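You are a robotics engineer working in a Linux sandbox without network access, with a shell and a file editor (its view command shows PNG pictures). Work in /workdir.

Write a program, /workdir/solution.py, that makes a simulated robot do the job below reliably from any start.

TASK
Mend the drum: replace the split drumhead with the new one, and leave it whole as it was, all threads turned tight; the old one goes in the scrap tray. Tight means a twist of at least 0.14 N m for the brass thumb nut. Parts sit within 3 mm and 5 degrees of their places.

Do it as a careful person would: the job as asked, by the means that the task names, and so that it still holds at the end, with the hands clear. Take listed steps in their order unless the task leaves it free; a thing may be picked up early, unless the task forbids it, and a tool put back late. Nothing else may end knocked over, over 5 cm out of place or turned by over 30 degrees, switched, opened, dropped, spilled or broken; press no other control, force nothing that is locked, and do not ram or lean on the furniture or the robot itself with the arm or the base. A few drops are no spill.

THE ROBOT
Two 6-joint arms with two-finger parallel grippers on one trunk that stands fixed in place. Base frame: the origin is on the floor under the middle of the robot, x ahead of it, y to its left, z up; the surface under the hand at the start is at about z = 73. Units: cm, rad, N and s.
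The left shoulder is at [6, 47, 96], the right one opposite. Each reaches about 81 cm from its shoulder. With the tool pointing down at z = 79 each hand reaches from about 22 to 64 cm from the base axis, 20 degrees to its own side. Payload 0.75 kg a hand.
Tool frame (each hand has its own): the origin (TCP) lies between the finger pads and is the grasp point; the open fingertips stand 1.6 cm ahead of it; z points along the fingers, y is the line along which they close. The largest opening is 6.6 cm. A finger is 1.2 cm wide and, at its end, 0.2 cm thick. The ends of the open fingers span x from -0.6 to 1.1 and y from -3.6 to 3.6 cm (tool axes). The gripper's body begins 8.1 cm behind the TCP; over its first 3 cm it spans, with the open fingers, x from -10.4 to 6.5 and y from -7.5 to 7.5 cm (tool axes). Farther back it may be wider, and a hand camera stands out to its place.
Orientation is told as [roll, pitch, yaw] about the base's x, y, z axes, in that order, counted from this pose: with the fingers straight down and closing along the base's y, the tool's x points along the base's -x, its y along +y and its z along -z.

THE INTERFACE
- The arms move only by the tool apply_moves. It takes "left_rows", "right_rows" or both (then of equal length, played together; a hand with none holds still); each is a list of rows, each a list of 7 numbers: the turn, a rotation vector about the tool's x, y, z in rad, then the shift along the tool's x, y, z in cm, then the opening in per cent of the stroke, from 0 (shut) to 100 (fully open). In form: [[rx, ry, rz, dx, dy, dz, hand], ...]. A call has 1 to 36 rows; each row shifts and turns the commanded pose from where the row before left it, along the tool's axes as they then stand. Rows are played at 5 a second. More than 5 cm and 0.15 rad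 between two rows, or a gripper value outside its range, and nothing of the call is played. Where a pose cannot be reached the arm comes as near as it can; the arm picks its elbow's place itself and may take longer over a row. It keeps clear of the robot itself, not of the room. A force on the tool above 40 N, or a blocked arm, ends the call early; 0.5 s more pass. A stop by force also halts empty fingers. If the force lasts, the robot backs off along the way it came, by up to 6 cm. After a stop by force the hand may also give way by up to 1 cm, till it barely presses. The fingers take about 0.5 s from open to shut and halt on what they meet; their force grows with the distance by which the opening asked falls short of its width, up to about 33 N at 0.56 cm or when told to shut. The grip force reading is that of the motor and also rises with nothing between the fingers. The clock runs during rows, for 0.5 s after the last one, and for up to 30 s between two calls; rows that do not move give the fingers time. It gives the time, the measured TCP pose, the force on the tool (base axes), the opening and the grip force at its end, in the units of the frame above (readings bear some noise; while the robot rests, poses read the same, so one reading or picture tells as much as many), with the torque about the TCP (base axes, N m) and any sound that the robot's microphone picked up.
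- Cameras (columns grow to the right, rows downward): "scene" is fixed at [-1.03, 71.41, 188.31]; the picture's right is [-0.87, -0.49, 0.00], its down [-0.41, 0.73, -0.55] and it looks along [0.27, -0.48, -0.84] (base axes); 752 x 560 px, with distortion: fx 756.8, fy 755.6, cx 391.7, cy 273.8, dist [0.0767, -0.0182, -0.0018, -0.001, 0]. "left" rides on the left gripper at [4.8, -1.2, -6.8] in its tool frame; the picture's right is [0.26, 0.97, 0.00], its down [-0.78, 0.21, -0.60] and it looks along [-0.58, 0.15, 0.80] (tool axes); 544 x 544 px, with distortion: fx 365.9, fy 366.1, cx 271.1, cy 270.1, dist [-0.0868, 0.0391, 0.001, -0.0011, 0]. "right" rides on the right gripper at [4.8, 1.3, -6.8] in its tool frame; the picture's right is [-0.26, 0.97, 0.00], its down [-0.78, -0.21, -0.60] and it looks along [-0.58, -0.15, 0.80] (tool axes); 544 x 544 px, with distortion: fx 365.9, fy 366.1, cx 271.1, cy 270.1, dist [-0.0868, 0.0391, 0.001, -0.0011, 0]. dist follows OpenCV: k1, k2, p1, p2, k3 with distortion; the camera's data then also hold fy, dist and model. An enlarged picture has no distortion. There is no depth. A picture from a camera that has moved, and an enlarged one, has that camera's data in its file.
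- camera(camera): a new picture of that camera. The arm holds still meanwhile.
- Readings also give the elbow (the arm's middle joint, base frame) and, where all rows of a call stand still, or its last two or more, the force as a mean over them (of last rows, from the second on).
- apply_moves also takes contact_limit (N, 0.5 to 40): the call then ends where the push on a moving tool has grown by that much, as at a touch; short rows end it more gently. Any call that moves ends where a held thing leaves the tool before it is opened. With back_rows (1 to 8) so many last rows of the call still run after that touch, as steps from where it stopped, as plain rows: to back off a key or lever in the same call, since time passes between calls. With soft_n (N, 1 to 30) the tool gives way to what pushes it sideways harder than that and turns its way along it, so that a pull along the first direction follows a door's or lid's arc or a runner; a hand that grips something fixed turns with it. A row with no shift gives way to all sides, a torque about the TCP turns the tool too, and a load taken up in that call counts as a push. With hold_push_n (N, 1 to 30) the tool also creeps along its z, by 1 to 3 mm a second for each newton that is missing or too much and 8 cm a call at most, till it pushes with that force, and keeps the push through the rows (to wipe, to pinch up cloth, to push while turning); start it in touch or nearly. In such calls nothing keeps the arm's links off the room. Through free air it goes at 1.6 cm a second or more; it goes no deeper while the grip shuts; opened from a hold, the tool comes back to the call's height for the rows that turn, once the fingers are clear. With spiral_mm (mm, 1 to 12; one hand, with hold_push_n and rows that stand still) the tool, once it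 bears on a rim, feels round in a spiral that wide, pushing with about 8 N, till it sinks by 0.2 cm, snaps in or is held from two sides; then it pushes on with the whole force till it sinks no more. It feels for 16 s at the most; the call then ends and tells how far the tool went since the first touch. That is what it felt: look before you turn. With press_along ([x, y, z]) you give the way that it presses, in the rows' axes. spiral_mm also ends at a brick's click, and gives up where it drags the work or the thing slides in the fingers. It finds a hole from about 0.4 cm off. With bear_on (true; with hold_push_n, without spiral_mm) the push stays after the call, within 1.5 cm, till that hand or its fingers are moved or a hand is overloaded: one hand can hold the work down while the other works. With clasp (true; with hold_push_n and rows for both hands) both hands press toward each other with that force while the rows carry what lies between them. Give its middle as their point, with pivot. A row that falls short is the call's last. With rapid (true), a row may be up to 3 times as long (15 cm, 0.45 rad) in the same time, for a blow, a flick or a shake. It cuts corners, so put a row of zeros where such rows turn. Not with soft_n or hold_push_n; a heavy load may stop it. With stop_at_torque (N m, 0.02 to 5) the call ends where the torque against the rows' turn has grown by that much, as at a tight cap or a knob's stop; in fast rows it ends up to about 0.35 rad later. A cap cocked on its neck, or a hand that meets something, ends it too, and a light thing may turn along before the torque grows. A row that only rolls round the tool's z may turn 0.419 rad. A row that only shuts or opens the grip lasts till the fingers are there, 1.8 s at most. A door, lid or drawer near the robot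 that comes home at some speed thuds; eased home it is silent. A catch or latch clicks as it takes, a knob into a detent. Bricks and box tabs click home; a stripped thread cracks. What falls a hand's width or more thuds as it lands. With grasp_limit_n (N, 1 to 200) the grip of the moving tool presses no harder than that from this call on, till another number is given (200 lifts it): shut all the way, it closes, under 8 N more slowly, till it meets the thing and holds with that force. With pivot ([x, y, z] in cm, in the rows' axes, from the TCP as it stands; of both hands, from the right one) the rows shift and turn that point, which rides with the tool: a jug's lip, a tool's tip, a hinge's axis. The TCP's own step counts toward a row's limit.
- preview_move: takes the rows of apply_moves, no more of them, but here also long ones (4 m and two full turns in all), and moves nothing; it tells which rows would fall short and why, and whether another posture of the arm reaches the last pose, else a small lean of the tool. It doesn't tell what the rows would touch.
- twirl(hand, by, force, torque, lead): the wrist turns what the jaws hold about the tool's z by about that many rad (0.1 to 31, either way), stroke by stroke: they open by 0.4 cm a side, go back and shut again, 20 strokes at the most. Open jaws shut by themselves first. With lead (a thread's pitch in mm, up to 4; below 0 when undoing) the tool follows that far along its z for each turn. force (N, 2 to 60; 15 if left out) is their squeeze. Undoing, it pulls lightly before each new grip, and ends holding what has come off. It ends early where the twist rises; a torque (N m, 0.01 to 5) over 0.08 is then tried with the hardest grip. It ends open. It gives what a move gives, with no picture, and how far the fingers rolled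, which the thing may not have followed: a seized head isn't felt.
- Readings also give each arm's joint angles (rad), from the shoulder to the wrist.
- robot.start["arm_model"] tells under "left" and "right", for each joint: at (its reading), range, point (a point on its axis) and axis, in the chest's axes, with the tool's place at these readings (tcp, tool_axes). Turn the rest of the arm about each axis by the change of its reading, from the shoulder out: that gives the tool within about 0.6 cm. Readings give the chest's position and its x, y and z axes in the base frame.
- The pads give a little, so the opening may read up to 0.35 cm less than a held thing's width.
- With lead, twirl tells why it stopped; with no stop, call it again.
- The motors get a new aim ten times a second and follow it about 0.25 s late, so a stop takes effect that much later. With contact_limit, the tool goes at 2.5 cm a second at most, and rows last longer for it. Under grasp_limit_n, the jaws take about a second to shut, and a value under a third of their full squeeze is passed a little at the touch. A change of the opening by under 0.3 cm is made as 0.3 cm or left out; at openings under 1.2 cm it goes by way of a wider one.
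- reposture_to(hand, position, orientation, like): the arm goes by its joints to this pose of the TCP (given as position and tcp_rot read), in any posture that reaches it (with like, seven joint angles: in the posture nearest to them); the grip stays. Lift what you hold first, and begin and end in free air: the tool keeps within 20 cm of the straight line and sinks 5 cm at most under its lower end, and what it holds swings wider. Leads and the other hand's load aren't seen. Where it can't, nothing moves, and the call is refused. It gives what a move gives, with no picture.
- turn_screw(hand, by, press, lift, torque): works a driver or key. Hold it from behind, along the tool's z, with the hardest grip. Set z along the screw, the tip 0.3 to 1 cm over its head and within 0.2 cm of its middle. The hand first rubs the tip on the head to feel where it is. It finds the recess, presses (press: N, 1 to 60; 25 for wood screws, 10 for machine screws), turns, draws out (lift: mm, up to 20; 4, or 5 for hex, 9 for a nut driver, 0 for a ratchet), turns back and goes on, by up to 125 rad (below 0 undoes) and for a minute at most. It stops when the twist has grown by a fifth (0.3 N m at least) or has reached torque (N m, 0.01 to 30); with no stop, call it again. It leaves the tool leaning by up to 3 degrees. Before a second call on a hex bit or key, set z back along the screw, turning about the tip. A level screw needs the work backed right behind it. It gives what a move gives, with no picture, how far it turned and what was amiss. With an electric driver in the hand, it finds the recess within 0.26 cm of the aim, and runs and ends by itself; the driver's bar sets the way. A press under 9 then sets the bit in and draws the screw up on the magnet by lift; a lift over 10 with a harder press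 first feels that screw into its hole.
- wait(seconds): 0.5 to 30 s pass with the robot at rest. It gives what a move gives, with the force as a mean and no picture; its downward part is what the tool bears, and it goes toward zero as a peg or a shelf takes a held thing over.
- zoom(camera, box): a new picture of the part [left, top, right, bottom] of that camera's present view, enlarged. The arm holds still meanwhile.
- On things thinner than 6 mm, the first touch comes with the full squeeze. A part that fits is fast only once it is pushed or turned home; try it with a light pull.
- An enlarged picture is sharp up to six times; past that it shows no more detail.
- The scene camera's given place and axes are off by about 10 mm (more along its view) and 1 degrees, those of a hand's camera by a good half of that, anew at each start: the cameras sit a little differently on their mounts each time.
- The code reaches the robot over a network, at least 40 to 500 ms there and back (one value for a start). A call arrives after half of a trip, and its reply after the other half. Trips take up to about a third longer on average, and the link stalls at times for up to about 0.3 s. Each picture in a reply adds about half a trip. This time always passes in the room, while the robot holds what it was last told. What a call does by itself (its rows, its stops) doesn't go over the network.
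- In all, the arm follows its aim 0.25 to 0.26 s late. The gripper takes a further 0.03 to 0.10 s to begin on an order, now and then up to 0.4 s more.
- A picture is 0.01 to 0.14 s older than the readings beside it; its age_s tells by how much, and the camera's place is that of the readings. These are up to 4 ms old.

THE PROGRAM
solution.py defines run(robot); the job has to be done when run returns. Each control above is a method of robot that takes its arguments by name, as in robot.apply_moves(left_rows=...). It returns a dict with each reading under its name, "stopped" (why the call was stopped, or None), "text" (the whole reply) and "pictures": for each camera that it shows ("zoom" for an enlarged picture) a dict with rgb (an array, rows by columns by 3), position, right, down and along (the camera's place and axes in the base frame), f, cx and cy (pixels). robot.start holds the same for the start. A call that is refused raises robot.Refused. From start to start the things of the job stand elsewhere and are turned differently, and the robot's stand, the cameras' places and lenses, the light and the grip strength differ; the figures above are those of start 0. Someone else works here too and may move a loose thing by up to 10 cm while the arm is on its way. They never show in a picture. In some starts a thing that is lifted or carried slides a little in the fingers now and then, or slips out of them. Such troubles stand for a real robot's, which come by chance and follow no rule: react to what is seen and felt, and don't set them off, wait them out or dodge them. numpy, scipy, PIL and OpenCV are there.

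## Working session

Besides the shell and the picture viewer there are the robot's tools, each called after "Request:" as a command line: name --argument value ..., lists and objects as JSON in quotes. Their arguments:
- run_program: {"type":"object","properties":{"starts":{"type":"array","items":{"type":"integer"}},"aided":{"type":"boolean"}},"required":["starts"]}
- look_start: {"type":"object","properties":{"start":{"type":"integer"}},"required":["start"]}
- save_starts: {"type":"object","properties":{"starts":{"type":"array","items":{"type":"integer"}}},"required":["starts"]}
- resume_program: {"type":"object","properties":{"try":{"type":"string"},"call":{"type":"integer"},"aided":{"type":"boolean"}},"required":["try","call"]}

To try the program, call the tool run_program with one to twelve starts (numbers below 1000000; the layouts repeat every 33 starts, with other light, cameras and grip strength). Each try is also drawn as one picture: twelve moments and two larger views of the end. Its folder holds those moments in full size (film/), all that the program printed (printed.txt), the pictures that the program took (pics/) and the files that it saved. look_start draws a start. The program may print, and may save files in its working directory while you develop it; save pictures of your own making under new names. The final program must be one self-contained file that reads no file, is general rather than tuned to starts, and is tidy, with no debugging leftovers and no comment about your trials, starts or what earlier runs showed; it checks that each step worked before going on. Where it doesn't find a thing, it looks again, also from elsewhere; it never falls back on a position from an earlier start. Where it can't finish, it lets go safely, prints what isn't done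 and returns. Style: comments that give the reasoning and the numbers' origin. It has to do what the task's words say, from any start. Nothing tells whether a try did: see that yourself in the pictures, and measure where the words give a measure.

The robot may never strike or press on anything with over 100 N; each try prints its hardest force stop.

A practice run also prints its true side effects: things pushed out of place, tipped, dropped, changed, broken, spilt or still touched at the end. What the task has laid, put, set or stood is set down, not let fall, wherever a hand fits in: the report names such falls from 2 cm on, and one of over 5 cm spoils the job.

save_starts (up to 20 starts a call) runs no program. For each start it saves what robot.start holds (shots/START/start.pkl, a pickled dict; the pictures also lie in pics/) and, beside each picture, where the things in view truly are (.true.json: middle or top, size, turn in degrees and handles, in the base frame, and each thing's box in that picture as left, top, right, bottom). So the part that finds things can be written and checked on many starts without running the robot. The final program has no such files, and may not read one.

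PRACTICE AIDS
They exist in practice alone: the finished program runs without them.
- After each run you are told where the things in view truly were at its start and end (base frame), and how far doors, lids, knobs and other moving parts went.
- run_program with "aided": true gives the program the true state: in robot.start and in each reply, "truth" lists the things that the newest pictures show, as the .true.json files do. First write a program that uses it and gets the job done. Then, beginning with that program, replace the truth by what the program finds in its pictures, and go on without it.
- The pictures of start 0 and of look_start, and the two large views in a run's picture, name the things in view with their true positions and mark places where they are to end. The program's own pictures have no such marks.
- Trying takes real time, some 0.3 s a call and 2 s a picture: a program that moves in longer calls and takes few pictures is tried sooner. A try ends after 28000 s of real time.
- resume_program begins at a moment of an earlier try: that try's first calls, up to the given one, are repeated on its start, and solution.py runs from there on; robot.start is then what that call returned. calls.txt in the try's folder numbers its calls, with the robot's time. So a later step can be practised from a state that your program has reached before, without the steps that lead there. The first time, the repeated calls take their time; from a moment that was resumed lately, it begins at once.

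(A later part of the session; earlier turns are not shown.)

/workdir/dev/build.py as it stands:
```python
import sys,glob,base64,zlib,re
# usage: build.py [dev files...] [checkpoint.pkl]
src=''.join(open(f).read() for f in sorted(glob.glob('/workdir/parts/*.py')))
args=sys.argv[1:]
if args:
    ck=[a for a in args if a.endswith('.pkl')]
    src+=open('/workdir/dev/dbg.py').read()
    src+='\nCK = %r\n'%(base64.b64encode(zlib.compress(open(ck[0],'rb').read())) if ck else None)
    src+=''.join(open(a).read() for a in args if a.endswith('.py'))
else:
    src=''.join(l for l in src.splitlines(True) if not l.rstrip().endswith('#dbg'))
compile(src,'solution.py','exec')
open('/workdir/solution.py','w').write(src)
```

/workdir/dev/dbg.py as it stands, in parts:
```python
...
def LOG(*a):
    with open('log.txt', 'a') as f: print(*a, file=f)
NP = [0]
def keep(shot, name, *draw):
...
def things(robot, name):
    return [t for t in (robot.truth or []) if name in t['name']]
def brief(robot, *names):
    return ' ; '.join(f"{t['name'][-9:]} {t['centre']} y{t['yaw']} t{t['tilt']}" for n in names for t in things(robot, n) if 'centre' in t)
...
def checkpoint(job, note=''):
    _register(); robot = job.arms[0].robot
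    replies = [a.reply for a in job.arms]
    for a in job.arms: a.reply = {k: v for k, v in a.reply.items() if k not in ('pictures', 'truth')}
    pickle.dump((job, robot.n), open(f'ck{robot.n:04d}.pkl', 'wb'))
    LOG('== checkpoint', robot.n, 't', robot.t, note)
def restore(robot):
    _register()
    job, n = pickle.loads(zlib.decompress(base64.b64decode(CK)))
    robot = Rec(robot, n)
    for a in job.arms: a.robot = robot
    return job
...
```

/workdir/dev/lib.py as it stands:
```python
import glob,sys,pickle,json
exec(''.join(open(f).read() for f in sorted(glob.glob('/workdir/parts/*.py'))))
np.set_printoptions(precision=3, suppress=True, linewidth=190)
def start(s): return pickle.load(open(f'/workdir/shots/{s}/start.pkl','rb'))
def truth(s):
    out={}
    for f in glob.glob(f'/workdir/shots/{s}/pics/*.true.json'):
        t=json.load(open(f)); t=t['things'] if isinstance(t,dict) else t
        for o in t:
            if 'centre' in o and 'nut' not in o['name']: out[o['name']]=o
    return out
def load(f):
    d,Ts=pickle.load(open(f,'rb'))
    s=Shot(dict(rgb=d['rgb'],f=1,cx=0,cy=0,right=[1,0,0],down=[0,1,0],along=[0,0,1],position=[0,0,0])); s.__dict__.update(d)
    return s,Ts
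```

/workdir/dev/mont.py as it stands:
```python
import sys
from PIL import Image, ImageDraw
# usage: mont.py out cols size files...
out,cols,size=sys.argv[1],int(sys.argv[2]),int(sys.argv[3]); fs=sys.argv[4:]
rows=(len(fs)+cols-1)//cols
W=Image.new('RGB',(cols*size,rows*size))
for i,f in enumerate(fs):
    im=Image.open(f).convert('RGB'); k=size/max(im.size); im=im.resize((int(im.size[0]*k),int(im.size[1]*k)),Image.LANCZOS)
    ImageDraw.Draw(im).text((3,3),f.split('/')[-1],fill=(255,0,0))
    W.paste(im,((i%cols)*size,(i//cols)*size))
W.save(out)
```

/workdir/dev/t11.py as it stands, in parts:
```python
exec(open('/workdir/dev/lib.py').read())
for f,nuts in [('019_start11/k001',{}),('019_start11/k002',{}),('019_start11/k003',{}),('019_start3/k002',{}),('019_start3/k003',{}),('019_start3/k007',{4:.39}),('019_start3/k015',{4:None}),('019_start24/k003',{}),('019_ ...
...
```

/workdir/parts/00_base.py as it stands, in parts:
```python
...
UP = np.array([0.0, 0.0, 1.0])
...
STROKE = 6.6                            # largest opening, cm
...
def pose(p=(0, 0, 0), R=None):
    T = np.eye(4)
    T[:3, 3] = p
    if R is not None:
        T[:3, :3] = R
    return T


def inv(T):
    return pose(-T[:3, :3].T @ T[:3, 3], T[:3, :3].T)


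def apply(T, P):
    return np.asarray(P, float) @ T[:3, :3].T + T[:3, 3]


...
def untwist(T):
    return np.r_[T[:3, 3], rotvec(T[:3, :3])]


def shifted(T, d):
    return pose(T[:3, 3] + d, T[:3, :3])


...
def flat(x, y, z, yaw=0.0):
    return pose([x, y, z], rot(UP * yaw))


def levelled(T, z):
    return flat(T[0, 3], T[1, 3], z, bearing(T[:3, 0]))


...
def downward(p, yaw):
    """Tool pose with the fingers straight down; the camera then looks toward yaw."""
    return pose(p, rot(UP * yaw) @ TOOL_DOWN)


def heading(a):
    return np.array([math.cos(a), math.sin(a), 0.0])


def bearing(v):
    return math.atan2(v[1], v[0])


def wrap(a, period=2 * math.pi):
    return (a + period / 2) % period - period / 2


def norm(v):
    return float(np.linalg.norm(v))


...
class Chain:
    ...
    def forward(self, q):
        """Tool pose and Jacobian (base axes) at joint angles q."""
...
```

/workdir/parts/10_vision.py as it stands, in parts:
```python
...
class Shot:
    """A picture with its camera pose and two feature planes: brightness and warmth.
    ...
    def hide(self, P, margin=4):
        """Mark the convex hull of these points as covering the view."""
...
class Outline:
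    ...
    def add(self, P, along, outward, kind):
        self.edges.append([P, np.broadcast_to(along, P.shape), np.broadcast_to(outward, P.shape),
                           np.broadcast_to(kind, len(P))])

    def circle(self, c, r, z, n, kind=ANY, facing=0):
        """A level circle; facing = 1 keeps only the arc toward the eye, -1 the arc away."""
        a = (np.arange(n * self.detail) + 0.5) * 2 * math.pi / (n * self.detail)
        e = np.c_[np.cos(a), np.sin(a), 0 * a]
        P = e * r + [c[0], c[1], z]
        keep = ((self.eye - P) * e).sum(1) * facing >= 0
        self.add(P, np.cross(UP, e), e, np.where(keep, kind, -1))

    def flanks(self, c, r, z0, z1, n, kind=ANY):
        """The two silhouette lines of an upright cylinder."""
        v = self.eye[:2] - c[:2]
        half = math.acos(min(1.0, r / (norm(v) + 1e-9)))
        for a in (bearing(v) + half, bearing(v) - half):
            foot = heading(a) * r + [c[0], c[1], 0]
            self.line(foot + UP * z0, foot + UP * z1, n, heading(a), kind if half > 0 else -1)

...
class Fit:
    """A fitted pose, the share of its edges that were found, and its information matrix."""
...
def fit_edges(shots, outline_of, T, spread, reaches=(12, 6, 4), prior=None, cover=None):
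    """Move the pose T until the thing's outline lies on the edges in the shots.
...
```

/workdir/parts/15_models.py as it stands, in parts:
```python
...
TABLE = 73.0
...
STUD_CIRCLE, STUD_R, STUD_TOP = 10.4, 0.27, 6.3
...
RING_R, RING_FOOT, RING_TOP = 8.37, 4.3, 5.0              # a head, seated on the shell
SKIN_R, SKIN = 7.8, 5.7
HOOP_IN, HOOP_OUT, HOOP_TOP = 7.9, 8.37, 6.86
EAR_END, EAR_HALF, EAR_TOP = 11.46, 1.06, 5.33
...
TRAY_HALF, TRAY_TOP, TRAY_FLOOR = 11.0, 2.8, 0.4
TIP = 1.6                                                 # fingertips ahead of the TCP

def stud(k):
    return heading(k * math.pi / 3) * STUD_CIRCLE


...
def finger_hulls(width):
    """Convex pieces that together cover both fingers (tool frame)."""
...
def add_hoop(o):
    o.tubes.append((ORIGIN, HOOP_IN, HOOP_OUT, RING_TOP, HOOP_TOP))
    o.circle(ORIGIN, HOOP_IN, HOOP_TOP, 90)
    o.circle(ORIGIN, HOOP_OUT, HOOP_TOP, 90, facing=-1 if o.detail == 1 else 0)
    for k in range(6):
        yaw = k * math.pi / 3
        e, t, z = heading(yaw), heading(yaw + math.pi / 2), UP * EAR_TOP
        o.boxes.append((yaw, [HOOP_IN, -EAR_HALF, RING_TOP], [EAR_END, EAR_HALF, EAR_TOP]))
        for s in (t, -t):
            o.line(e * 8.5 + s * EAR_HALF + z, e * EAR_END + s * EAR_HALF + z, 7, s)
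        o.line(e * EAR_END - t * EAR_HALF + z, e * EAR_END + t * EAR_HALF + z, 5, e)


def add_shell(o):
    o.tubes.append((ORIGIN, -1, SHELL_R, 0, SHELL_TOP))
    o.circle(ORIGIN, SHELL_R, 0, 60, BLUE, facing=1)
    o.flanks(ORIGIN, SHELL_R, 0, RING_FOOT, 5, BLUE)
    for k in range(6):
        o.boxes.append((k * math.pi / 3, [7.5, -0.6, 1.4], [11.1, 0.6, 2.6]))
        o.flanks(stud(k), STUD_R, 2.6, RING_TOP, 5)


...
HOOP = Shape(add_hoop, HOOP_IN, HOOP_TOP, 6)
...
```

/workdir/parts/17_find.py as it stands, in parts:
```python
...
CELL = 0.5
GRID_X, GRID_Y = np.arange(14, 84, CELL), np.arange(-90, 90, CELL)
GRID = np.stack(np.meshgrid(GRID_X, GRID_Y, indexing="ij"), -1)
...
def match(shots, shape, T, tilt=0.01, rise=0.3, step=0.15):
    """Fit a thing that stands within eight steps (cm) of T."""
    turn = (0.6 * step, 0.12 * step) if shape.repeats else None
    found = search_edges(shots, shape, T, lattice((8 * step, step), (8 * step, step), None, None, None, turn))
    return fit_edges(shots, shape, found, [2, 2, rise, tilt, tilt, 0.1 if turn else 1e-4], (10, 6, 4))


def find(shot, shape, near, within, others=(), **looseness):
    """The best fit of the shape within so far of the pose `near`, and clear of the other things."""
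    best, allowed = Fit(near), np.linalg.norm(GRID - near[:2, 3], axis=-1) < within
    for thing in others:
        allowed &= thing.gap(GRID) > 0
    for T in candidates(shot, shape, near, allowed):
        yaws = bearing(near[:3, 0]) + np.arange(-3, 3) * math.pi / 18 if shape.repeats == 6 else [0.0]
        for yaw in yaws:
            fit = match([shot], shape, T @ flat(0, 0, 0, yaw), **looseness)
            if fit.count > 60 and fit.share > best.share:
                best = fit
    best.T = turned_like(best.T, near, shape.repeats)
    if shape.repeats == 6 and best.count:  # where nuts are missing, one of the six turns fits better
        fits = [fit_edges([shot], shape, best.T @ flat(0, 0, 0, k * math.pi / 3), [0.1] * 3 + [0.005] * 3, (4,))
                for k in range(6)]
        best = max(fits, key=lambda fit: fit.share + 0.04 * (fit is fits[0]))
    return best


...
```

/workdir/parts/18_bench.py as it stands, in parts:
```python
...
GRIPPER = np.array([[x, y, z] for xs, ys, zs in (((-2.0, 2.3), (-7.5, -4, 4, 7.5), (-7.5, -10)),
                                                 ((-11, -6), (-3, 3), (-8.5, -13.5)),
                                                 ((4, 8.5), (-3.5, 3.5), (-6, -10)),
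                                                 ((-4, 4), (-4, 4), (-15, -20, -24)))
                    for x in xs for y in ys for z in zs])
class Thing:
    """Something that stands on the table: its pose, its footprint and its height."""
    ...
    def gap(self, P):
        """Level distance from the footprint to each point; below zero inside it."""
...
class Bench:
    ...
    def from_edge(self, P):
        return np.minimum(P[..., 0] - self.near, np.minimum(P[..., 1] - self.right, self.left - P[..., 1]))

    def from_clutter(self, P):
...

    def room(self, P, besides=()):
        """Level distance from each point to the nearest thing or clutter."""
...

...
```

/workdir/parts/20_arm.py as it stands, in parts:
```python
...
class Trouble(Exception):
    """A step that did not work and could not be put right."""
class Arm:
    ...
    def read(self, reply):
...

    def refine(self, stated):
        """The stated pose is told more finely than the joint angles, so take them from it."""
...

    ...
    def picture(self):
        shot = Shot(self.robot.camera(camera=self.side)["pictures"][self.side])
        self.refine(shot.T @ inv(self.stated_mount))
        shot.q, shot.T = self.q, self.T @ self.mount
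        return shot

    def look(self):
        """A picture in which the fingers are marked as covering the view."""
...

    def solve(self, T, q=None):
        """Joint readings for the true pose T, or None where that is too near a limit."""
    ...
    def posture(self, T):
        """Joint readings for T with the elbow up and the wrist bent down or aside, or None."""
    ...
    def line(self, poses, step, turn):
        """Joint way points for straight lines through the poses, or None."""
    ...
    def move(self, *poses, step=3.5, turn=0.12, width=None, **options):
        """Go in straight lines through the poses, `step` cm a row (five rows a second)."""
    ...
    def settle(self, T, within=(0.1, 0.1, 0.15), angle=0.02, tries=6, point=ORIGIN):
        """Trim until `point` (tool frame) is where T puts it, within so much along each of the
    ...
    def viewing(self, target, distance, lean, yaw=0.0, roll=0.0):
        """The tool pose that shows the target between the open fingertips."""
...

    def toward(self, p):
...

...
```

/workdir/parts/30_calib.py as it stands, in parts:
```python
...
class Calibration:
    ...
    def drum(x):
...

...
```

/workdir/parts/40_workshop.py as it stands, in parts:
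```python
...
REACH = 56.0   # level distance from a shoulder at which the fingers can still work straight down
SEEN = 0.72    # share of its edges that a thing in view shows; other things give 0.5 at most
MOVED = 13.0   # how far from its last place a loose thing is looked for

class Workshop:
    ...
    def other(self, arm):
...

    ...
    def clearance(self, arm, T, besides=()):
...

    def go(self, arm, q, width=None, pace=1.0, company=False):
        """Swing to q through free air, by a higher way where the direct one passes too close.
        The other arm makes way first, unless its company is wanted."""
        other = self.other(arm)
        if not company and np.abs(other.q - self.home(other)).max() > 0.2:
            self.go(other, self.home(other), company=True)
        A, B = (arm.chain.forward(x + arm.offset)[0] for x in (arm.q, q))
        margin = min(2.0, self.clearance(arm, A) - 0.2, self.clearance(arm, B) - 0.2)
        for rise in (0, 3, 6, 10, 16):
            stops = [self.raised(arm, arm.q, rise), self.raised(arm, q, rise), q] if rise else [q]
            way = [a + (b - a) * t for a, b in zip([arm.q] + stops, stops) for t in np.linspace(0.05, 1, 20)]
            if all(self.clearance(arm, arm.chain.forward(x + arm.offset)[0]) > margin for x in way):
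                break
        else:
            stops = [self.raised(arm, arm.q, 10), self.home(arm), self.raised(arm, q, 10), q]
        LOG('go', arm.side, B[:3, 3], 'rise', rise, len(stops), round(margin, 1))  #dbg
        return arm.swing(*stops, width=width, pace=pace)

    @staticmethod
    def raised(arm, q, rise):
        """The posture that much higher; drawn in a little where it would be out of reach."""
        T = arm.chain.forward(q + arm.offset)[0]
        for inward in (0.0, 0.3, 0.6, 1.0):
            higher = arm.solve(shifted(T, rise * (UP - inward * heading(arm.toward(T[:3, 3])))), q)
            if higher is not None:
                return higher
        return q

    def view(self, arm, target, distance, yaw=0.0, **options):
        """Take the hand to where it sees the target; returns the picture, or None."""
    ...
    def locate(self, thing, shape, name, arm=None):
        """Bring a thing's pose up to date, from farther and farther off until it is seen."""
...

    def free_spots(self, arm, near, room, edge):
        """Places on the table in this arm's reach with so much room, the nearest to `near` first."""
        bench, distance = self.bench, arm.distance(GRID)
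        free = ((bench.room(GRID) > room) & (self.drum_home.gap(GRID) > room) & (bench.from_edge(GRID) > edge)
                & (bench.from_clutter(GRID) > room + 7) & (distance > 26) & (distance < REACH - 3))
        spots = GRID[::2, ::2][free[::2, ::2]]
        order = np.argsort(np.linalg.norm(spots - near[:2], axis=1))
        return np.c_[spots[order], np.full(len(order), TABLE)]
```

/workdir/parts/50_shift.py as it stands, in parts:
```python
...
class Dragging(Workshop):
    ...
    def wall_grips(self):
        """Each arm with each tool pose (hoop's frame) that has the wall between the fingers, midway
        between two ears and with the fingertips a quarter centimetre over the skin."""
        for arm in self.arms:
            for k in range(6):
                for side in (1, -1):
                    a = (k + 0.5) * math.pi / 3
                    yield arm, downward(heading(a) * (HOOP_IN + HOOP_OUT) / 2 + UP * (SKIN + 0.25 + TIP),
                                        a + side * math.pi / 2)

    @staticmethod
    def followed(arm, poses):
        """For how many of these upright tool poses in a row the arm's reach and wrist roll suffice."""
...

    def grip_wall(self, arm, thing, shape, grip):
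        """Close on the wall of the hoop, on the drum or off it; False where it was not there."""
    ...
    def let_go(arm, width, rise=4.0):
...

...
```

```bash
cd /workdir && python3 - <<'EOF'
import re
p='parts/20_arm.py'; s=open(p).read()
s=s.replace('''        shot = Shot(self.robot.camera(camera=self.side)["pictures"][self.side])
        self.refine(shot.T @ inv(self.stated_mount))
''','''        shot, before = Shot(self.robot.camera(camera=self.side)["pictures"][self.side]), self.q
        self.refine(shot.T @ inv(self.stated_mount))
        self.lead = np.clip(self.lead + before - self.q, -self.BAND, self.BAND)  # resting joints creep
''')
open(p,'w').write(s)
p='parts/40_workshop.py'; s=open(p).read()
s=s.replace('''    def free_spots(self, arm, near, room, edge):
        """Places on the table in this arm's reach with so much room, the nearest to `near` first."""
        bench, distance = self.bench, arm.distance(GRID)
        free = ((bench.room(GRID) > room) & (self.drum_home.gap(GRID) > room) & (bench.from_edge(GRID) > edge)
                & (bench.from_clutter(GRID) > room + 7) & (distance > 26) & (distance < REACH - 3))
''','''    def watch(self, arm, poses):
        """Take the other hand to where it sees the drum, well apart from this hand at these poses,
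        and fit the drum. Whatever it measures near there shares its errors with that fit."""
        eye, target = self.other(arm), self.drum.at + UP * 6
        shaft = np.outer(np.linspace(-24, TIP, 9), UP)
        busy = np.vstack([apply(T, shaft) for T in poses])
        for distance, lean in ((27, 0.1), (27, 0.25), (31, 0.25), (31, 0.4), (36, 0.4), (36, 0.55), (42, 0.55), (42, 0.7)):
            T = eye.viewing(target, distance, lean)
            q = eye.posture(T)
            apart = np.linalg.norm(apply(T, shaft)[:, None] - busy, axis=-1).min()
            if q is not None and apart > APART and self.clearance(eye, T) > 3:
                LOG('watch', distance, lean, apart)  #dbg
                self.go(eye, q, STROKE, company=True)
                return
        raise Trouble("the drum cannot be watched by the free hand")

    def watched(self, arm):
        """The other hand's picture, with this hand marked as covering the view."""
        shot = self.other(arm).look()
        arm.picture()  # its pose at about the same moment
        for hull in (*finger_hulls(arm.width), GRIPPER):
            shot.hide(apply(arm.T, hull), 8)
        return shot

    def free_spots(self, arm, near, room, edge, handle=0.0):
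        """Places on the table with so much room, the nearest to `near` first. The arm reaches a
        point that lies `handle` short of each."""
        bench, distance = self.bench, arm.distance(GRID) - handle
        free = ((bench.room(GRID) > room) & (self.drum_home.gap(GRID) > room) & (bench.from_edge(GRID) > edge)
                & (bench.from_clutter(GRID) > max(room + 2, 11)) & (distance > 26) & (distance < REACH - 3))
''')
s=s.replace('''MOVED = 13.0 ''','''APART = 17.0   # between the two hands' axes; at 11 the robot's own guard steps in
MOVED = 13.0 ''')
open(p,'w').write(s)
EOF
cat > parts/70_hoop.py <<'EOF'


# ---------------------------------------------------------------- the hoop

HOOP_CORNERS = np.array([heading(a) * EAR_END + UP * RING_TOP for a in np.arange(12) * math.pi / 6])
STUD_RISE = STUD_TOP - RING_TOP  # how high the hoop stands where its ears rest on the studs


def holds_wall(arm):
    return 0.1 < arm.width < 0.8


class Hoops(Nuts):

    def hoop_grips(self, T):
        """The arms and wall grips that reach a hoop at T, the handiest first: near the arm's own
        shoulder, and so that the hand stands off to its own side and leaves the view to the other."""
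        def cost(option):
            arm, G = option[0], T @ option[1]
            return (arm.distance(G[:3, 3]) - 0.6 * arm.sign * (G[1, 3] - T[1, 3])
                    + abs(wrap(arm.toward(G[:3, 3]) - bearing(-G[:3, 0]))))
        return sorted((o for o in self.wall_grips() if self.followed(o[0], [T @ o[1]])), key=cost)

    def hoop_place(self, arm, grip):
        """A free place on the table where this grip can lay the hoop, or None."""
        G = self.drum.T @ grip
        for spot in self.free_spots(arm, heading(arm.sign * 0.9) * 75, EAR_END + 2, HOOP_OUT + 3, HOOP_IN)[::5]:
            turn = arm.toward(spot) - arm.toward(self.drum.at)
            T = flat(spot[0], spot[1], TABLE - RING_TOP, bearing(self.drum.T[:3, 0]) + turn)
            if self.followed(arm, [T @ grip]) and self.bench.clearance(apply(T @ grip, GRIPPER)) > 2:
                return T
        return None

    def park_hoop(self):
        self.locate(self.drum, self.drum_shape, "drum")
        for arm, grip in self.hoop_grips(self.drum.T):
            place = self.hoop_place(arm, grip)
            if place is not None and self.grip_wall(arm, self.drum, self.drum_shape, grip):
                break
        else:
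            raise Trouble("the hoop could not be gripped")
        grip = inv(self.drum.T) @ arm.T
        arm.move(shifted(arm.T, UP * 2.5), step=0.4)
        arm.move(shifted(arm.T, UP * 3), step=1.0)
        self.hoop_on, arm.load = False, apply(inv(grip), HOOP_CORNERS)
        LOG('lifted', arm.width, place[:3, 3], brief(arm.robot, 'hoop', 'shell'))  #dbg
        G = place @ downward(grip[:3, 3], bearing(-grip[:3, 0]))
        self.go(arm, arm.posture(shifted(G, UP * 5)), pace=0.7)
        arm.move(shifted(G, UP * 0.8), step=1.2)
        arm.move(shifted(G, -UP * 0.2), step=0.25)
        self.hoop = Thing(levelled(arm.T @ inv(grip), TABLE - RING_TOP), EAR_END, HOOP_TOP - RING_TOP)
        LOG('laid', arm.width, (arm.T @ inv(grip))[:3, 3], brief(arm.robot, 'hoop', 'shell'))  #dbg
        self.let_go(arm, 3.0)
        self.bench.things.append(self.hoop)

    def fetch_hoop(self):
        """Returns the arm that holds the hoop and its tool's pose in the hoop's frame."""
        self.locate(self.hoop, HOOP, "hoop")
        owner = min(self.arms, key=lambda a: a.distance(self.hoop.at))
        for arm, grip in self.hoop_grips(self.drum.T):
            if (arm is owner and self.followed(arm, [self.hoop.T @ grip])
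                    and self.grip_wall(arm, self.hoop, HOOP, grip)):
                grip = inv(self.hoop.T) @ arm.T
                arm.move(shifted(arm.T, UP * 5), step=1.0)
                self.bench.things.remove(self.hoop)
                arm.load = apply(inv(grip), HOOP_CORNERS)
                return arm, grip
        raise Trouble("the hoop could not be picked up")
EOF
cat > dev/e13.py <<'EOF'
class Job(Hoops): pass
def run(robot):
    job = restore(robot); robot = job.arms[0].robot
    job.park_hoop()
    checkpoint(job, 'hoop parked')
    for arm in job.arms:
        for d in (27, 18):
            shot = job.view(arm, job.drum.at + UP * 6, d); fit = match([shot], job.drum_shape, job.drum.T)
            keep(shot, 'bare', (job.drum_shape, fit.T)); LOG(fit.share, fit.T[:3, 3], np.degrees(bearing(fit.T[:3, 0])), brief(robot, 'shell'))
    arm, grip = job.fetch_hoop()
    job.watch(arm, [shifted(job.drum.T @ grip, UP * z) for z in (0, 5)])
    shot = job.other(arm).look(); fit = match([shot], job.drum_shape, job.drum.T); D = fit.T
    keep(shot, 'w', (job.drum_shape, D)); LOG('drum', fit.share, untwist(inv(job.drum.T) @ D), brief(robot, 'shell'))
    job.go(arm, arm.posture(shifted(D @ grip, UP * 5)), pace=0.7, company=True)
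    job.tmp = arm, grip, D
    checkpoint(job, 'hoop over drum')
    for i in range(10):
        arm.move(shifted(D @ grip, UP * (STUD_RISE + .7)), step=0.8)
        for j in range(2):
            shot = job.watched(arm)
            fit = match([shot], HOOP, arm.T @ inv(grip), tilt=0.03, rise=0.4)
            d = fit_edges([shot], job.drum_shape, D, [1, 1, .02, .002, .002, .1], (6, 4), cover=(HOOP, fit.T))
            keep(shot, 'w', (HOOP, fit.T))
            LOG('hoop', round(fit.share, 2), fit.count, 'grip change', untwist(grip @ inv(arm.T) @ fit.T), 'rel', (fit.T[:3, 3] - D[:3, 3]), untwist(inv(D) @ fit.T)[3:], 'drum', round(d.share, 2), d.count, untwist(inv(D) @ d.T)[[0, 1, 5]], brief(robot, 'hoop', 'shell'))
            grip = inv(fit.T) @ arm.T
            G = shifted(D @ grip, UP * (STUD_RISE + .35))
            arm.settle(G, (0.07, 0.07, 0.2), 0.004, point=inv(grip)[:3, 3] + inv(grip)[:3, 2] * 5)
        arm.move(shifted(D @ grip, UP * (STUD_RISE - .5)), step=0.25)
        arm.picture()
        LOG('== try', i, untwist(inv(D) @ arm.T @ inv(grip)), arm.force, brief(robot, 'hoop', 'shell'))
EOF
python3 dev/build.py dev/e13.py runs/020_start11/ck0408.pkl
```

```text
(no output)
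```

Request:
resume_program --try "020_start11" --call 408 --aided true

```text
start 11: the program ran to its end; ended at 1059 s after 194 calls; force stops 0; side effects: drum hoop is still touched; picture: runs/023_start11/film.png
truly, at the start (base frame, cm): blue drum shell middle [47.5, -3.8, 76.2], turned -132.0 degrees; drum hoop middle [47.5, -3.8, 79.0], turned -132.0 degrees; new drumhead middle [47.0, -32.1, 77.5], turned -92.0 degrees; brass thumb nut middle [45.4, -14.0, 79.5], turned -132.0 degrees; brass thumb nut middle [55.3, -10.8, 79.5], turned -132.0 degrees; brass thumb nut middle [57.4, -0.6, 79.5], turned -132.0 degrees; brass thumb nut middle [49.6, 6.3, 79.5], turned -132.0 degrees; brass thumb nut middle [39.8, 3.1, 79.5], turned -132.0 degrees; brass thumb nut middle [37.6, -7.1, 79.5], turned -132.0 degrees; split drumhead middle [47.5, -3.8, 78.0], turned -132.0 degrees; drum scrap top [55.7, 29.8, 73.4], turned -92.0 degrees
truly, at the end (base frame, cm): blue drum shell middle [44.2, -0.8, 76.2], turned 18.0 degrees; drum hoop middle [44.1, -0.9, 79.6], turned 29.0 degrees; new drumhead middle [47.0, -32.1, 77.5], turned -92.0 degrees; brass thumb nut middle [43.6, -18.9, 74.2], turned -42.0 degrees; brass thumb nut middle [43.1, 14.6, 74.2], turned 7.0 degrees; brass thumb nut middle [32.9, 10.2, 74.2], turned 85.0 degrees; brass thumb nut middle [35.6, -14.7, 74.2], turned 74.0 degrees; brass thumb nut middle [33.0, 4.1, 74.2], turned -41.0 degrees; brass thumb nut middle [32.6, -10.0, 74.2], turned -96.0 degrees; split drumhead middle [44.1, -0.9, 78.0], turned 17.0 degrees; drum scrap top [55.7, 29.8, 73.4], turned -92.0 degrees; round wooden rest middle [47.0, -32.1, 75.5], turned -92.0 degrees; drum leaflet middle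 [79.4, -10.2, 86.3], turned -100.0 degrees; scrap tray middle [55.7, 29.8, 74.4], turned -92.0 degrees
```

```bash
cd /workdir && grep -v settled runs/023_start11/log.txt | cut -c1-330 | head -48; ls runs/023_start11 | grep ck
```

```text
go left [ 24.  42. 108.] rise 0 1 1.9
go right [39.037 -4.047 98.932] rise 0 1 2.0
[1] locate drum 0.94 274 [-0.181 -0.048 -0.099 -0.002  0.     0.003]
go right [42.931 -8.345 84.55 ] rise 0 1 1.3
[2] close 0.96 114 [ 0.116 -0.006 -0.02   0.001  0.001  0.   ]
wall right 0.27 [-0.154 -0.106 -0.068 -0.003 -0.006  0.022]
lifted 0.27 [ 47. -59.  68.] drum hoop [43.9, -0.7, 83.3] y18.0 t2 ; rum shell [44.2, -0.8, 76.2] y18.0 t0
go right [ 38.853 -60.201  80.605] rise 3 3 0.7
laid 0.23 [ 47.136 -59.066  67.987] drum hoop [46.4, -58.7, 73.9] y-48.0 t0 ; rum shell [44.2, -0.8, 76.2] y18.0 t0
== checkpoint 422 t 860.8 hoop parked
go right [ 24. -42. 108.] rise 0 1 2.0
go left [38.874  2.088 97.859] rise 0 1 2.0
[3] 0.9529914529914529 [44.501 -0.68  72.855] 167.70993389638446 rum shell [44.2, -0.8, 76.2] y18.0 t0
go left [41.057  1.847 89.01 ] rise 0 1 2.0
[4] 0.8902439024390244 [44.562 -0.732 72.884] 167.97543942411366 rum shell [44.2, -0.8, 76.2] y18.0 t0
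go left [ 24.  42. 108.] rise 0 1 2.0
go right [39.112 -4.01  98.072] rise 0 1 2.0
[5] 0.9333333333333333 [44.517 -0.787 72.899] 167.87926733460623 rum shell [44.2, -0.8, 76.2] y18.0 t0
go right [42.12  -2.169 89.792] rise 0 1 2.0
[6] 0.8846153846153846 [44.516 -0.838 72.891] 167.6982516664787 rum shell [44.2, -0.8, 76.2] y18.0 t0
go right [ 41.503 -54.961  93.932] rise 0 1 2.0
[7] locate hoop 0.95 259 [ 0.552  0.12  -0.067 -0.001 -0.003  0.079]
go right [ 38.987 -60.216  79.55 ] rise 0 1 2.0
[8] close 0.99 119 [ 0.11  -0.038 -0.044  0.    -0.     0.001]
wall right 0.23 [-0.014 -0.028  0.021  0.003 -0.003 -0.001]
watch 31 0.25 17.096308353790967
go left [34.064  6.854 99.022] rise 0 1 2.0
[9] drum 0.905982905982906 [ 0.479  0.418 -0.068  0.003 -0.002  0.075] rum shell [44.2, -0.8, 76.2] y18.0 t0
go right [42.867 -8.737 85.438] rise 16 4 1.3
== checkpoint 444 t 907.8 hoop over drum
[10] hoop 0.7 168 grip change [ 0.815  0.23  -0.094  0.02   0.003 -0.099] rel [-0.793 -0.151  1.83 ] [ 0.023 -0.006 -0.108] drum 0.6 110 [-0.028  0.011 -0.005] drum hoop [43.5, -0.9, 80.7] y24.0 t1 ; rum shell [44.2, -0.8, 76.2] y18.0 t0
[11] hoop 0.64 183 grip change [-0.005  0.054 -0.031  0.004  0.001  0.008] rel [0.066 0.045 1.666] [0.001 0.003 0.006] drum 0.72 133 [-0.035  0.012 -0.002] drum hoop [44.3, -0.8, 80.6] y30.0 t0 ; rum shell [44.2, -0.8, 76.2] y18.0 t0
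== try 0 [-0.046 -0.192  0.821 -0.004  0.     0.   ] [1.7 1.1 4.8] drum hoop [44.3, -0.7, 79.7] y30.0 t1 ; rum shell [44.2, -0.8, 76.2] y18.0 t0
[12] hoop 0.67 180 grip change [-0.016  0.001 -0.022  0.001  0.     0.01 ] rel [-0.19  -0.197  1.244] [ 0.011 -0.006  0.012] drum 0.75 121 [ 0.049  0.085 -0.014] drum hoop [44.1, -1.0, 80.2] y30.0 t1 ; rum shell [44.2, -0.8, 76.2] y18.0 t0
[13] hoop 0.66 182 grip change [-0.025  0.001  0.017  0.001  0.001 -0.003] rel [-0.025 -0.024  1.571] [ 0.002  0.004 -0.002] drum 0.69 130 [0.032 0.075 0.012] drum hoop [44.2, -0.8, 80.5] y29.0 t0 ; rum shell [44.2, -0.8, 76.2] y18.0 t0
== try 1 [ 0.025  0.048  1.031  0.005  0.003 -0.004] [-5.  -4.7  1.5] drum hoop [44.1, -0.8, 79.9] y29.0 t0 ; rum shell [44.2, -0.8, 76.2] y18.0 t0
[14] hoop 0.7 181 grip change [ 0.026 -0.04  -0.048 -0.005 -0.001 -0.003] rel [-0.335  0.17   1.393] [-0.002 -0.009  0.004] drum 0.76 116 [0.036 0.059 0.004] drum hoop [43.9, -0.7, 80.3] y30.0 t1 ; rum shell [44.2, -0.8, 76.2] y18.0 t0
[15] hoop 0.69 183 grip change [ 0.018 -0.018  0.053 -0.001 -0.001 -0.   ] rel [-0.105  0.12   1.826] [ 0.004 -0.     0.007] drum 0.7 133 [0.032 0.061 0.004] drum hoop [44.1, -0.7, 80.7] y30.0 t0 ; rum shell [44.2, -0.8, 76.2] y18.0 t0
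== try 2 [ 0.111 -0.085  1.28  -0.003  0.001  0.003] [-0.8  0.   0.9] drum hoop [44.1, -0.7, 80.2] y30.0 t0 ; rum shell [44.2, -0.8, 76.2] y18.0 t0
[16] hoop 0.68 179 grip change [ 0.005  0.032  0.017  0.001 -0.001 -0.008] rel [-0.185  0.091  1.764] [ 0.005 -0.006 -0.004] drum 0.73 132 [0.036 0.061 0.001] drum hoop [44.1, -0.7, 80.7] y30.0 t1 ; rum shell [44.2, -0.8, 76.2] y18.0 t0
[17] hoop 0.69 184 grip change [-0.039  0.01  -0.004 -0.001  0.002  0.012] rel [0.041 0.071 1.673] [-0.005  0.003  0.014] drum 0.65 133 [ 0.022  0.079 -0.002] drum hoop [44.2, -0.8, 80.6] y30.0 t0 ; rum shell [44.2, -0.8, 76.2] y18.0 t0
== try 3 [-0.133 -0.171  0.923 -0.003  0.007 -0.003] [1.9 2.4 2.5] drum hoop [44.3, -0.7, 79.8] y29.0 t0 ; rum shell [44.2, -0.8, 76.2] y18.0 t0
[18] hoop 0.68 179 grip change [ 0.021 -0.039 -0.02  -0.002  0.001 -0.008] rel [-0.175  0.011  1.501] [-0.002 -0.006 -0.011] drum 0.71 128 [ 0.031  0.078 -0.   ] drum hoop [44.1, -0.8, 80.4] y29.0 t1 ; rum shell [44.2, -0.8, 76.2] y18.0 t0
[19] hoop 0.69 180 grip change [-0.044  0.066 -0.022  0.004  0.001  0.006] rel [-0.084 -0.343  1.292] [ 0.017 -0.006  0.009] drum 0.73 125 [ 0.042  0.083 -0.002] drum hoop [44.2, -1.1, 80.2] y30.0 t1 ; rum shell [44.2, -0.8, 76.2] y18.0 t0
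== try 4 [-0.003 -0.078  1.366 -0.005  0.004  0.004] [-5.2 -6.  -0.2] drum hoop [44.2, -0.7, 80.3] y30.0 t1 ; rum shell [44.2, -0.8, 76.2] y18.0 t0
[20] hoop 0.65 180 grip change [-0.003  0.012 -0.021  0.001  0.001 -0.004] rel [ 0.018 -0.076  1.656] [ 0.006  0.002 -0.005] drum 0.69 132 [0.028 0.077 0.014] drum hoop [44.2, -0.8, 80.6] y30.0 t0 ; rum shell [44.2, -0.8, 76.2] y18.0 t0
[21] hoop 0.69 183 grip change [ 0.008 -0.073  0.067 -0.003 -0.001  0.01 ] rel [ 0.05  -0.056  1.819] [-0.002 -0.004  0.014] drum 0.67 145 [0.02  0.065 0.001] drum hoop [44.3, -0.9, 80.7] y30.0 t1 ; rum shell [44.2, -0.8, 76.2] y18.0 t0
== try 5 [-0.175 -0.433  1.821 -0.016  0.008  0.002] [-5.5 -5.9  1.2] drum hoop [44.4, -0.5, 80.7] y29.0 t1 ; rum shell [44.2, -0.8, 76.2] y18.0 t0
ck0422.pkl
ck0444.pkl
```

```bash
cd /workdir/runs/023_start11; python3 ../../dev/mont.py ../../dev/m0.png 2 800 k004_bare.jpg k008_close.jpg k009_w.jpg k011_w.jpg
```

```text
(no output)
```

View /workdir/dev/m0.png

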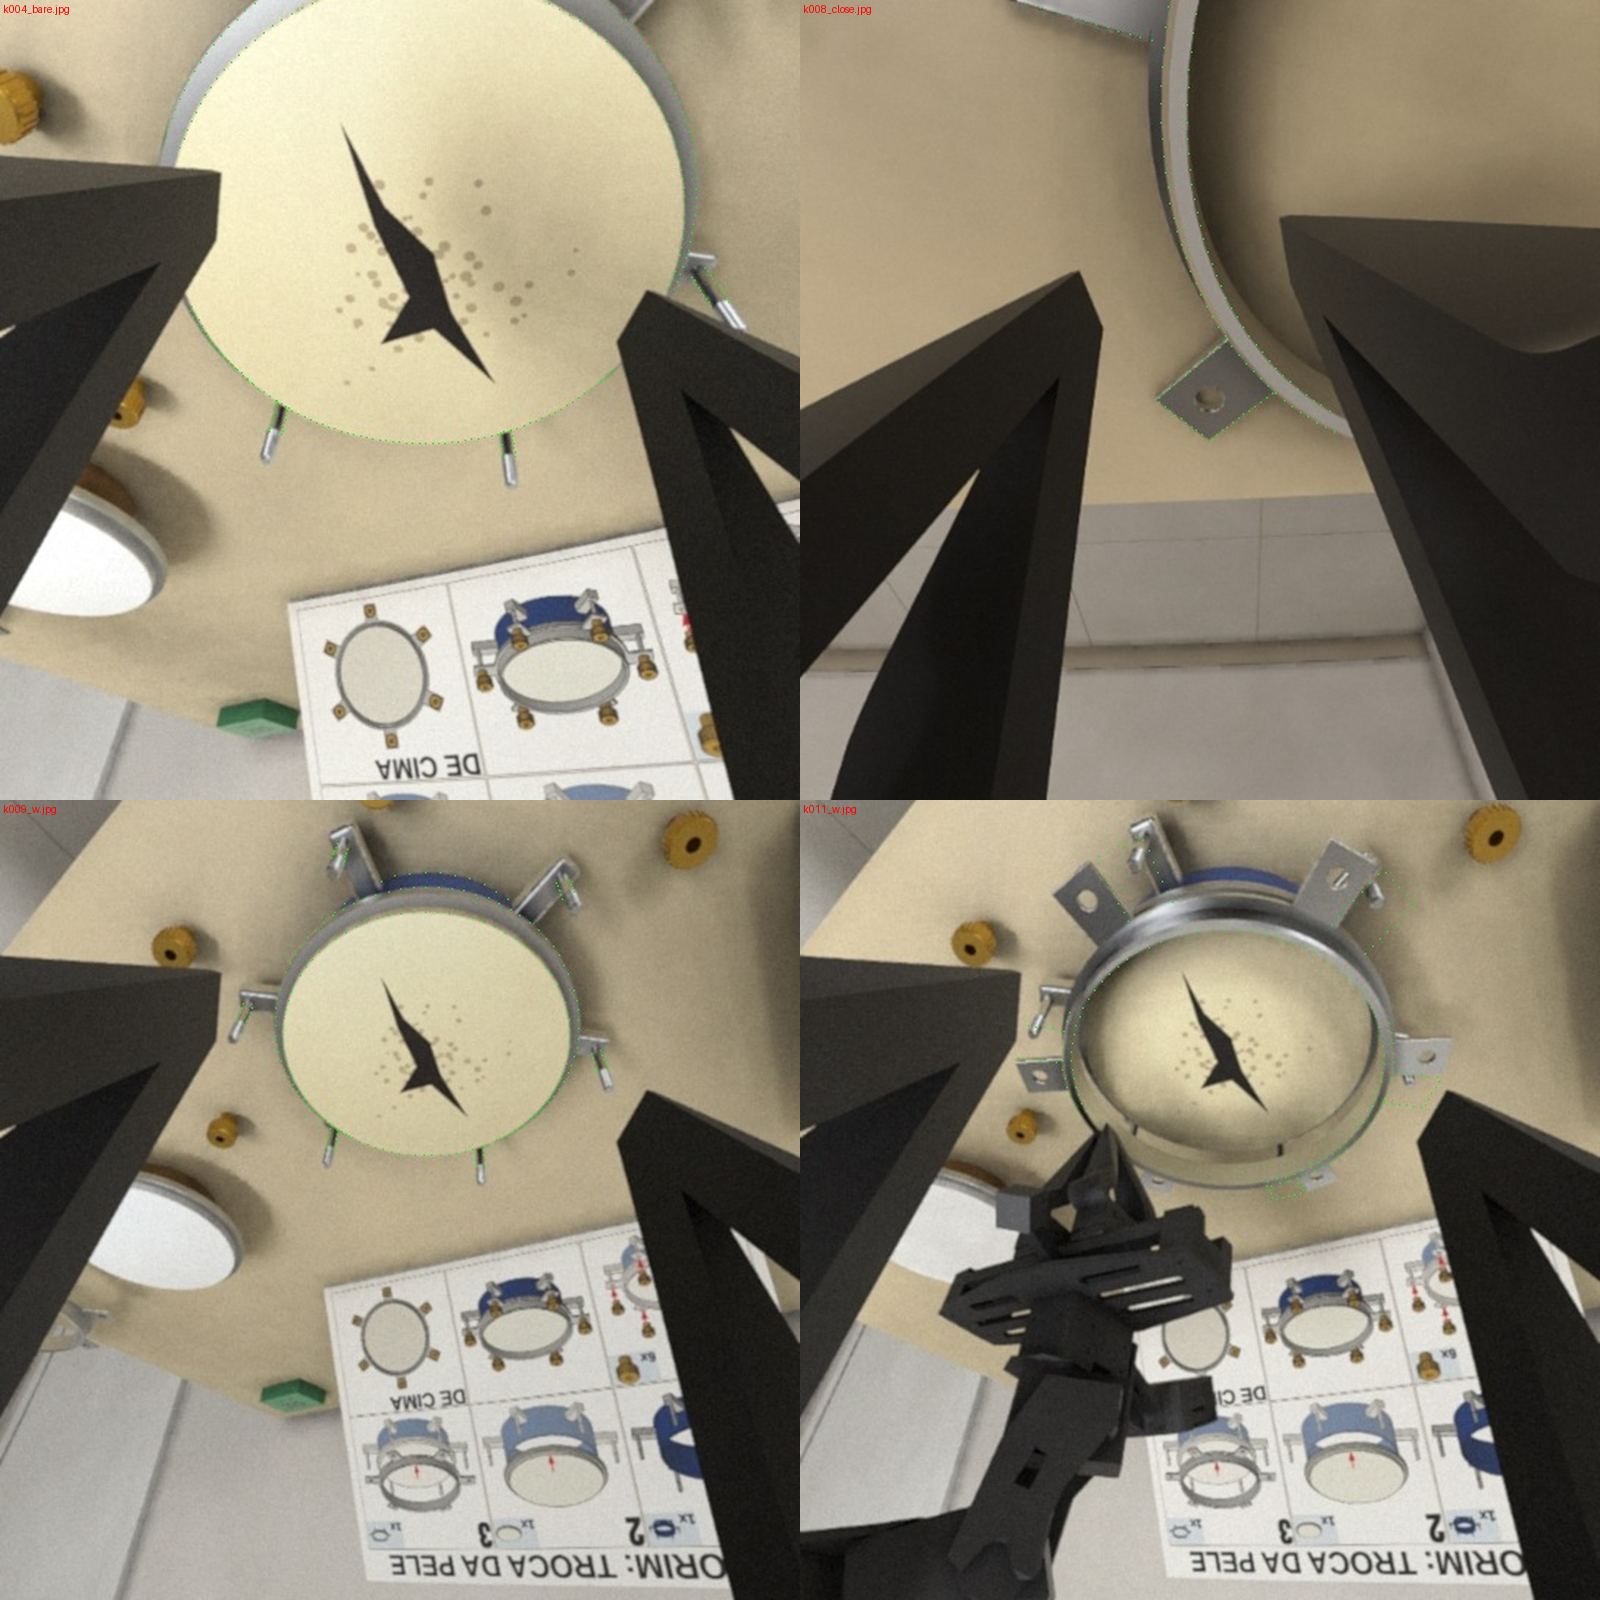

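```bash
cd /workdir && cat > dev/ck.py <<'EOF'
# offline: load a checkpoint with the present parts
exec(open('/workdir/dev/lib.py').read())
import io
exec(open('/workdir/dev/dbg.py').read().replace("with open('log.txt', 'a') as f: print(*a, file=f)", "print(*a)"))
class U(pickle.Unpickler):
    def find_class(s, m, n):
        return globals()[n] if n in globals() and not m.startswith(('numpy', 'builtins', 'copyreg')) else super().find_class(m, n)
def loadck(f): return U(open(f, 'rb')).load()[0]
def bench_picture(job, out, extra=()):
    b = job.bench; k = 4
    im = np.full(GRID.shape[:2] + (3,), 200, np.uint8)
    im[b.from_edge(GRID) < 0] = 90; im[b.from_clutter(GRID) < .1] = (0, 0, 255)
    for t in b.things: im[t.gap(GRID) < 0] = (255, 100, 0)
    im = cv2.resize(im, None, fx=k, fy=k, interpolation=cv2.INTER_NEAREST)
    for P, c in extra:
        for p in P: cv2.circle(im, (int((p[1] - GRID_Y[0]) / CELL * k), int((p[0] - GRID_X[0]) / CELL * k)), 2, c, -1)
    cv2.imwrite(out, im[::-1, ::-1])
EOF
cat > dev/t12.py <<'EOF'
exec(open('/workdir/dev/ck.py').read())
class Job(Hoops): pass
job = loadck('runs/023_start11/ck0444.pkl')
arm, grip, D = job.tmp
q0 = arm.posture(shifted(job.hoop.T @ grip, UP * 5)); q1 = arm.q
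P = []
for t in np.linspace(0, 1, 11):
    T = arm.chain.forward(q0 + (q1 - q0) * t + arm.offset)[0]
    print(T[:3, 3], round(job.clearance(arm, T), 2), job.bench.from_clutter(apply(T, arm.load)).min()); P += list(apply(T, arm.load))
bench_picture(job, 'dev/m1.png', [(P, (0, 120, 0))])
EOF
python3 dev/t12.py
```

```text
[ 38.981 -60.133  80.485] 5.0 25.372095
[ 42.403 -56.738  80.897] 2.64 20.181396
[ 45.37  -52.701  81.32 ] 0.56 14.893797
[ 47.773 -48.095  81.75 ] 0.95 9.787599
[ 49.517 -43.013  82.187] 1.35 4.2969
[ 50.521 -37.559  82.628] 1.1 1.09845
[ 50.723 -31.853  83.072] 1.5 1.5
[ 50.082 -26.022  83.517] -0.67 3.59845
[ 48.576 -20.201  83.961] -0.33 7.393799
[ 46.207 -14.526  84.401] 0.05 11.59845
[42.996 -9.133 84.836] 0.43 16.393799
```

View /workdir/dev/m1.png

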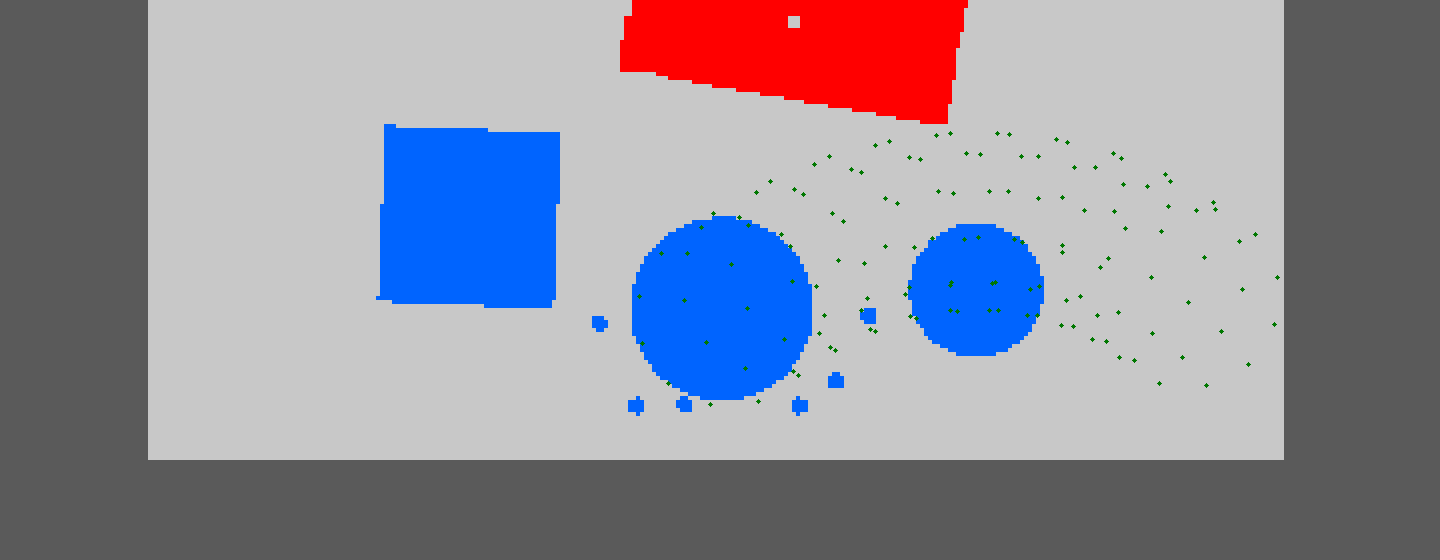

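```bash
cd /workdir && python3 - <<'EOF'
def sub(p, a, b):
    s=open(p).read(); assert s.count(a)==1, (p, a, s.count(a)); open(p,'w').write(s.replace(a,b))
sub('parts/40_workshop.py','''        for rise in (0, 3, 6, 10, 16):
            stops = [self.raised(arm, arm.q, rise), self.raised(arm, q, rise), q] if rise else [q]
''','''        for rise, inward in ((0, 0), (3, 0), (6, 0), (3, 8), (6, 8), (10, 0), (10, 12), (16, 12)):
            stops = [self.raised(arm, arm.q, rise), self.raised(arm, q, rise), q] if rise else [q]
            if inward:
                stops.insert(1, self.raised(arm, (arm.q + q) / 2, rise, inward))
''')
sub('parts/40_workshop.py','''    def raised(arm, q, rise):
        """The posture that much higher; drawn in a little where it would be out of reach."""
        T = arm.chain.forward(q + arm.offset)[0]
        for inward in (0.0, 0.3, 0.6, 1.0):
            higher = arm.solve(shifted(T, rise * (UP - inward * heading(arm.toward(T[:3, 3])))), q)
''','''    def raised(arm, q, rise, inward=0.0):
        """The posture that much higher and nearer; drawn in more where it would be out of reach."""
        T = arm.chain.forward(q + arm.offset)[0]
        for more in (0.0, 0.3, 0.6, 1.0):
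            higher = arm.solve(shifted(T, rise * UP - (inward + more * rise) * heading(arm.toward(T[:3, 3]))), q)
''')
sub('parts/17_find.py','''def find(shot''','''def match_turned(shot, shape, T, pivot, swing, **looseness):
    """Like `match`, for a thing that may also have turned by `swing` about a point of its own."""
    best = Fit(T)
    for turn in sorted(np.arange(-int(swing / 0.08), int(swing / 0.08) + 1) * 0.08, key=abs):
        fit = match([shot], shape, T @ flat(*pivot, turn) @ pose(-pivot), **looseness)
        if fit.share > best.share + 0.02:
            best = fit
        if best.share > 0.88:  # a fit that is off by an ear's width stays under 0.75
            break
    return best


def find(shot''')
sub('parts/15_models.py','''        o.line(e * EAR_END - t * EAR_HALF + z, e * EAR_END + t * EAR_HALF + z, 5, e)
''','''        o.line(e * EAR_END - t * EAR_HALF + z, e * EAR_END + t * EAR_HALF + z, 5, e)
''')
sub('parts/15_models.py','''def add_shell(o):''','''def add_shell(o, stud_top):''')
sub('parts/15_models.py','''        o.flanks(stud(k), STUD_R, 2.6, RING_TOP, 5)''','''        o.flanks(stud(k), STUD_R, 2.6, stud_top, round(2.2 * (stud_top - 2.6)))''')
sub('parts/15_models.py','''        add_shell(o)
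''','''        add_shell(o, RING_TOP if hoop else STUD_TOP)
''')
sub('parts/50_shift.py','''        """Each arm with each tool pose (hoop's frame) that has the wall between the fingers, midway
        between two ears and with the fingertips a quarter centimetre over the skin."""
        for arm in self.arms:
            for k in range(6):
                for side in (1, -1):
                    a = (k + 0.5) * math.pi / 3
                    yield arm, downward(heading(a) * (HOOP_IN + HOOP_OUT) / 2 + UP * (SKIN + 0.25 + TIP),
                                        a + side * math.pi / 2)
''','''        """Each arm with each tool pose (hoop's frame) that has the wall between the pads, with the
        fingertips a quarter centimetre over the skin. Midway between two ears the wall has a slight
        kink that lets it swivel in the grip, so it is taken an eighth of the way to either side."""
        for arm in self.arms:
            for a in np.add.outer(np.arange(6), (0.375, 0.625)).ravel() * math.pi / 3:
                for side in (1, -1):
                    p = heading(a) * (HOOP_IN + HOOP_OUT) / 2 + UP * (SKIN + 0.25 + TIP)
                    yield arm, downward(p, a + side * math.pi / 2) @ pose([-PAD_MIDDLE, 0, 0])
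''')
sub('parts/15_models.py','''TIP = 1.6                                                 # fingertips ahead of the TCP''','''TIP, PAD_MIDDLE = 1.6, 0.37                               # the fingertips along the tool's z and x''')
sub('parts/70_hoop.py','''        self.hoop_on, arm.load = False, apply(inv(grip), HOOP_CORNERS)
''','''        self.hoop_on, self.drum.top, arm.load = False, STUD_TOP, apply(inv(grip), HOOP_CORNERS)
''')
EOF
sed -i 's/fit = match(\[shot\], HOOP, arm.T @ inv(grip), tilt=0.03, rise=0.4)/fit = match_turned(shot, HOOP, arm.T @ inv(grip), grip[:3, 3], 0.25, tilt=0.03, rise=0.4)/; s/for d in (27, 18):/for d in ():/' dev/e13.py
python3 dev/build.py dev/e13.py runs/020_start11/ck0408.pkl
```

```text
(no output)
```

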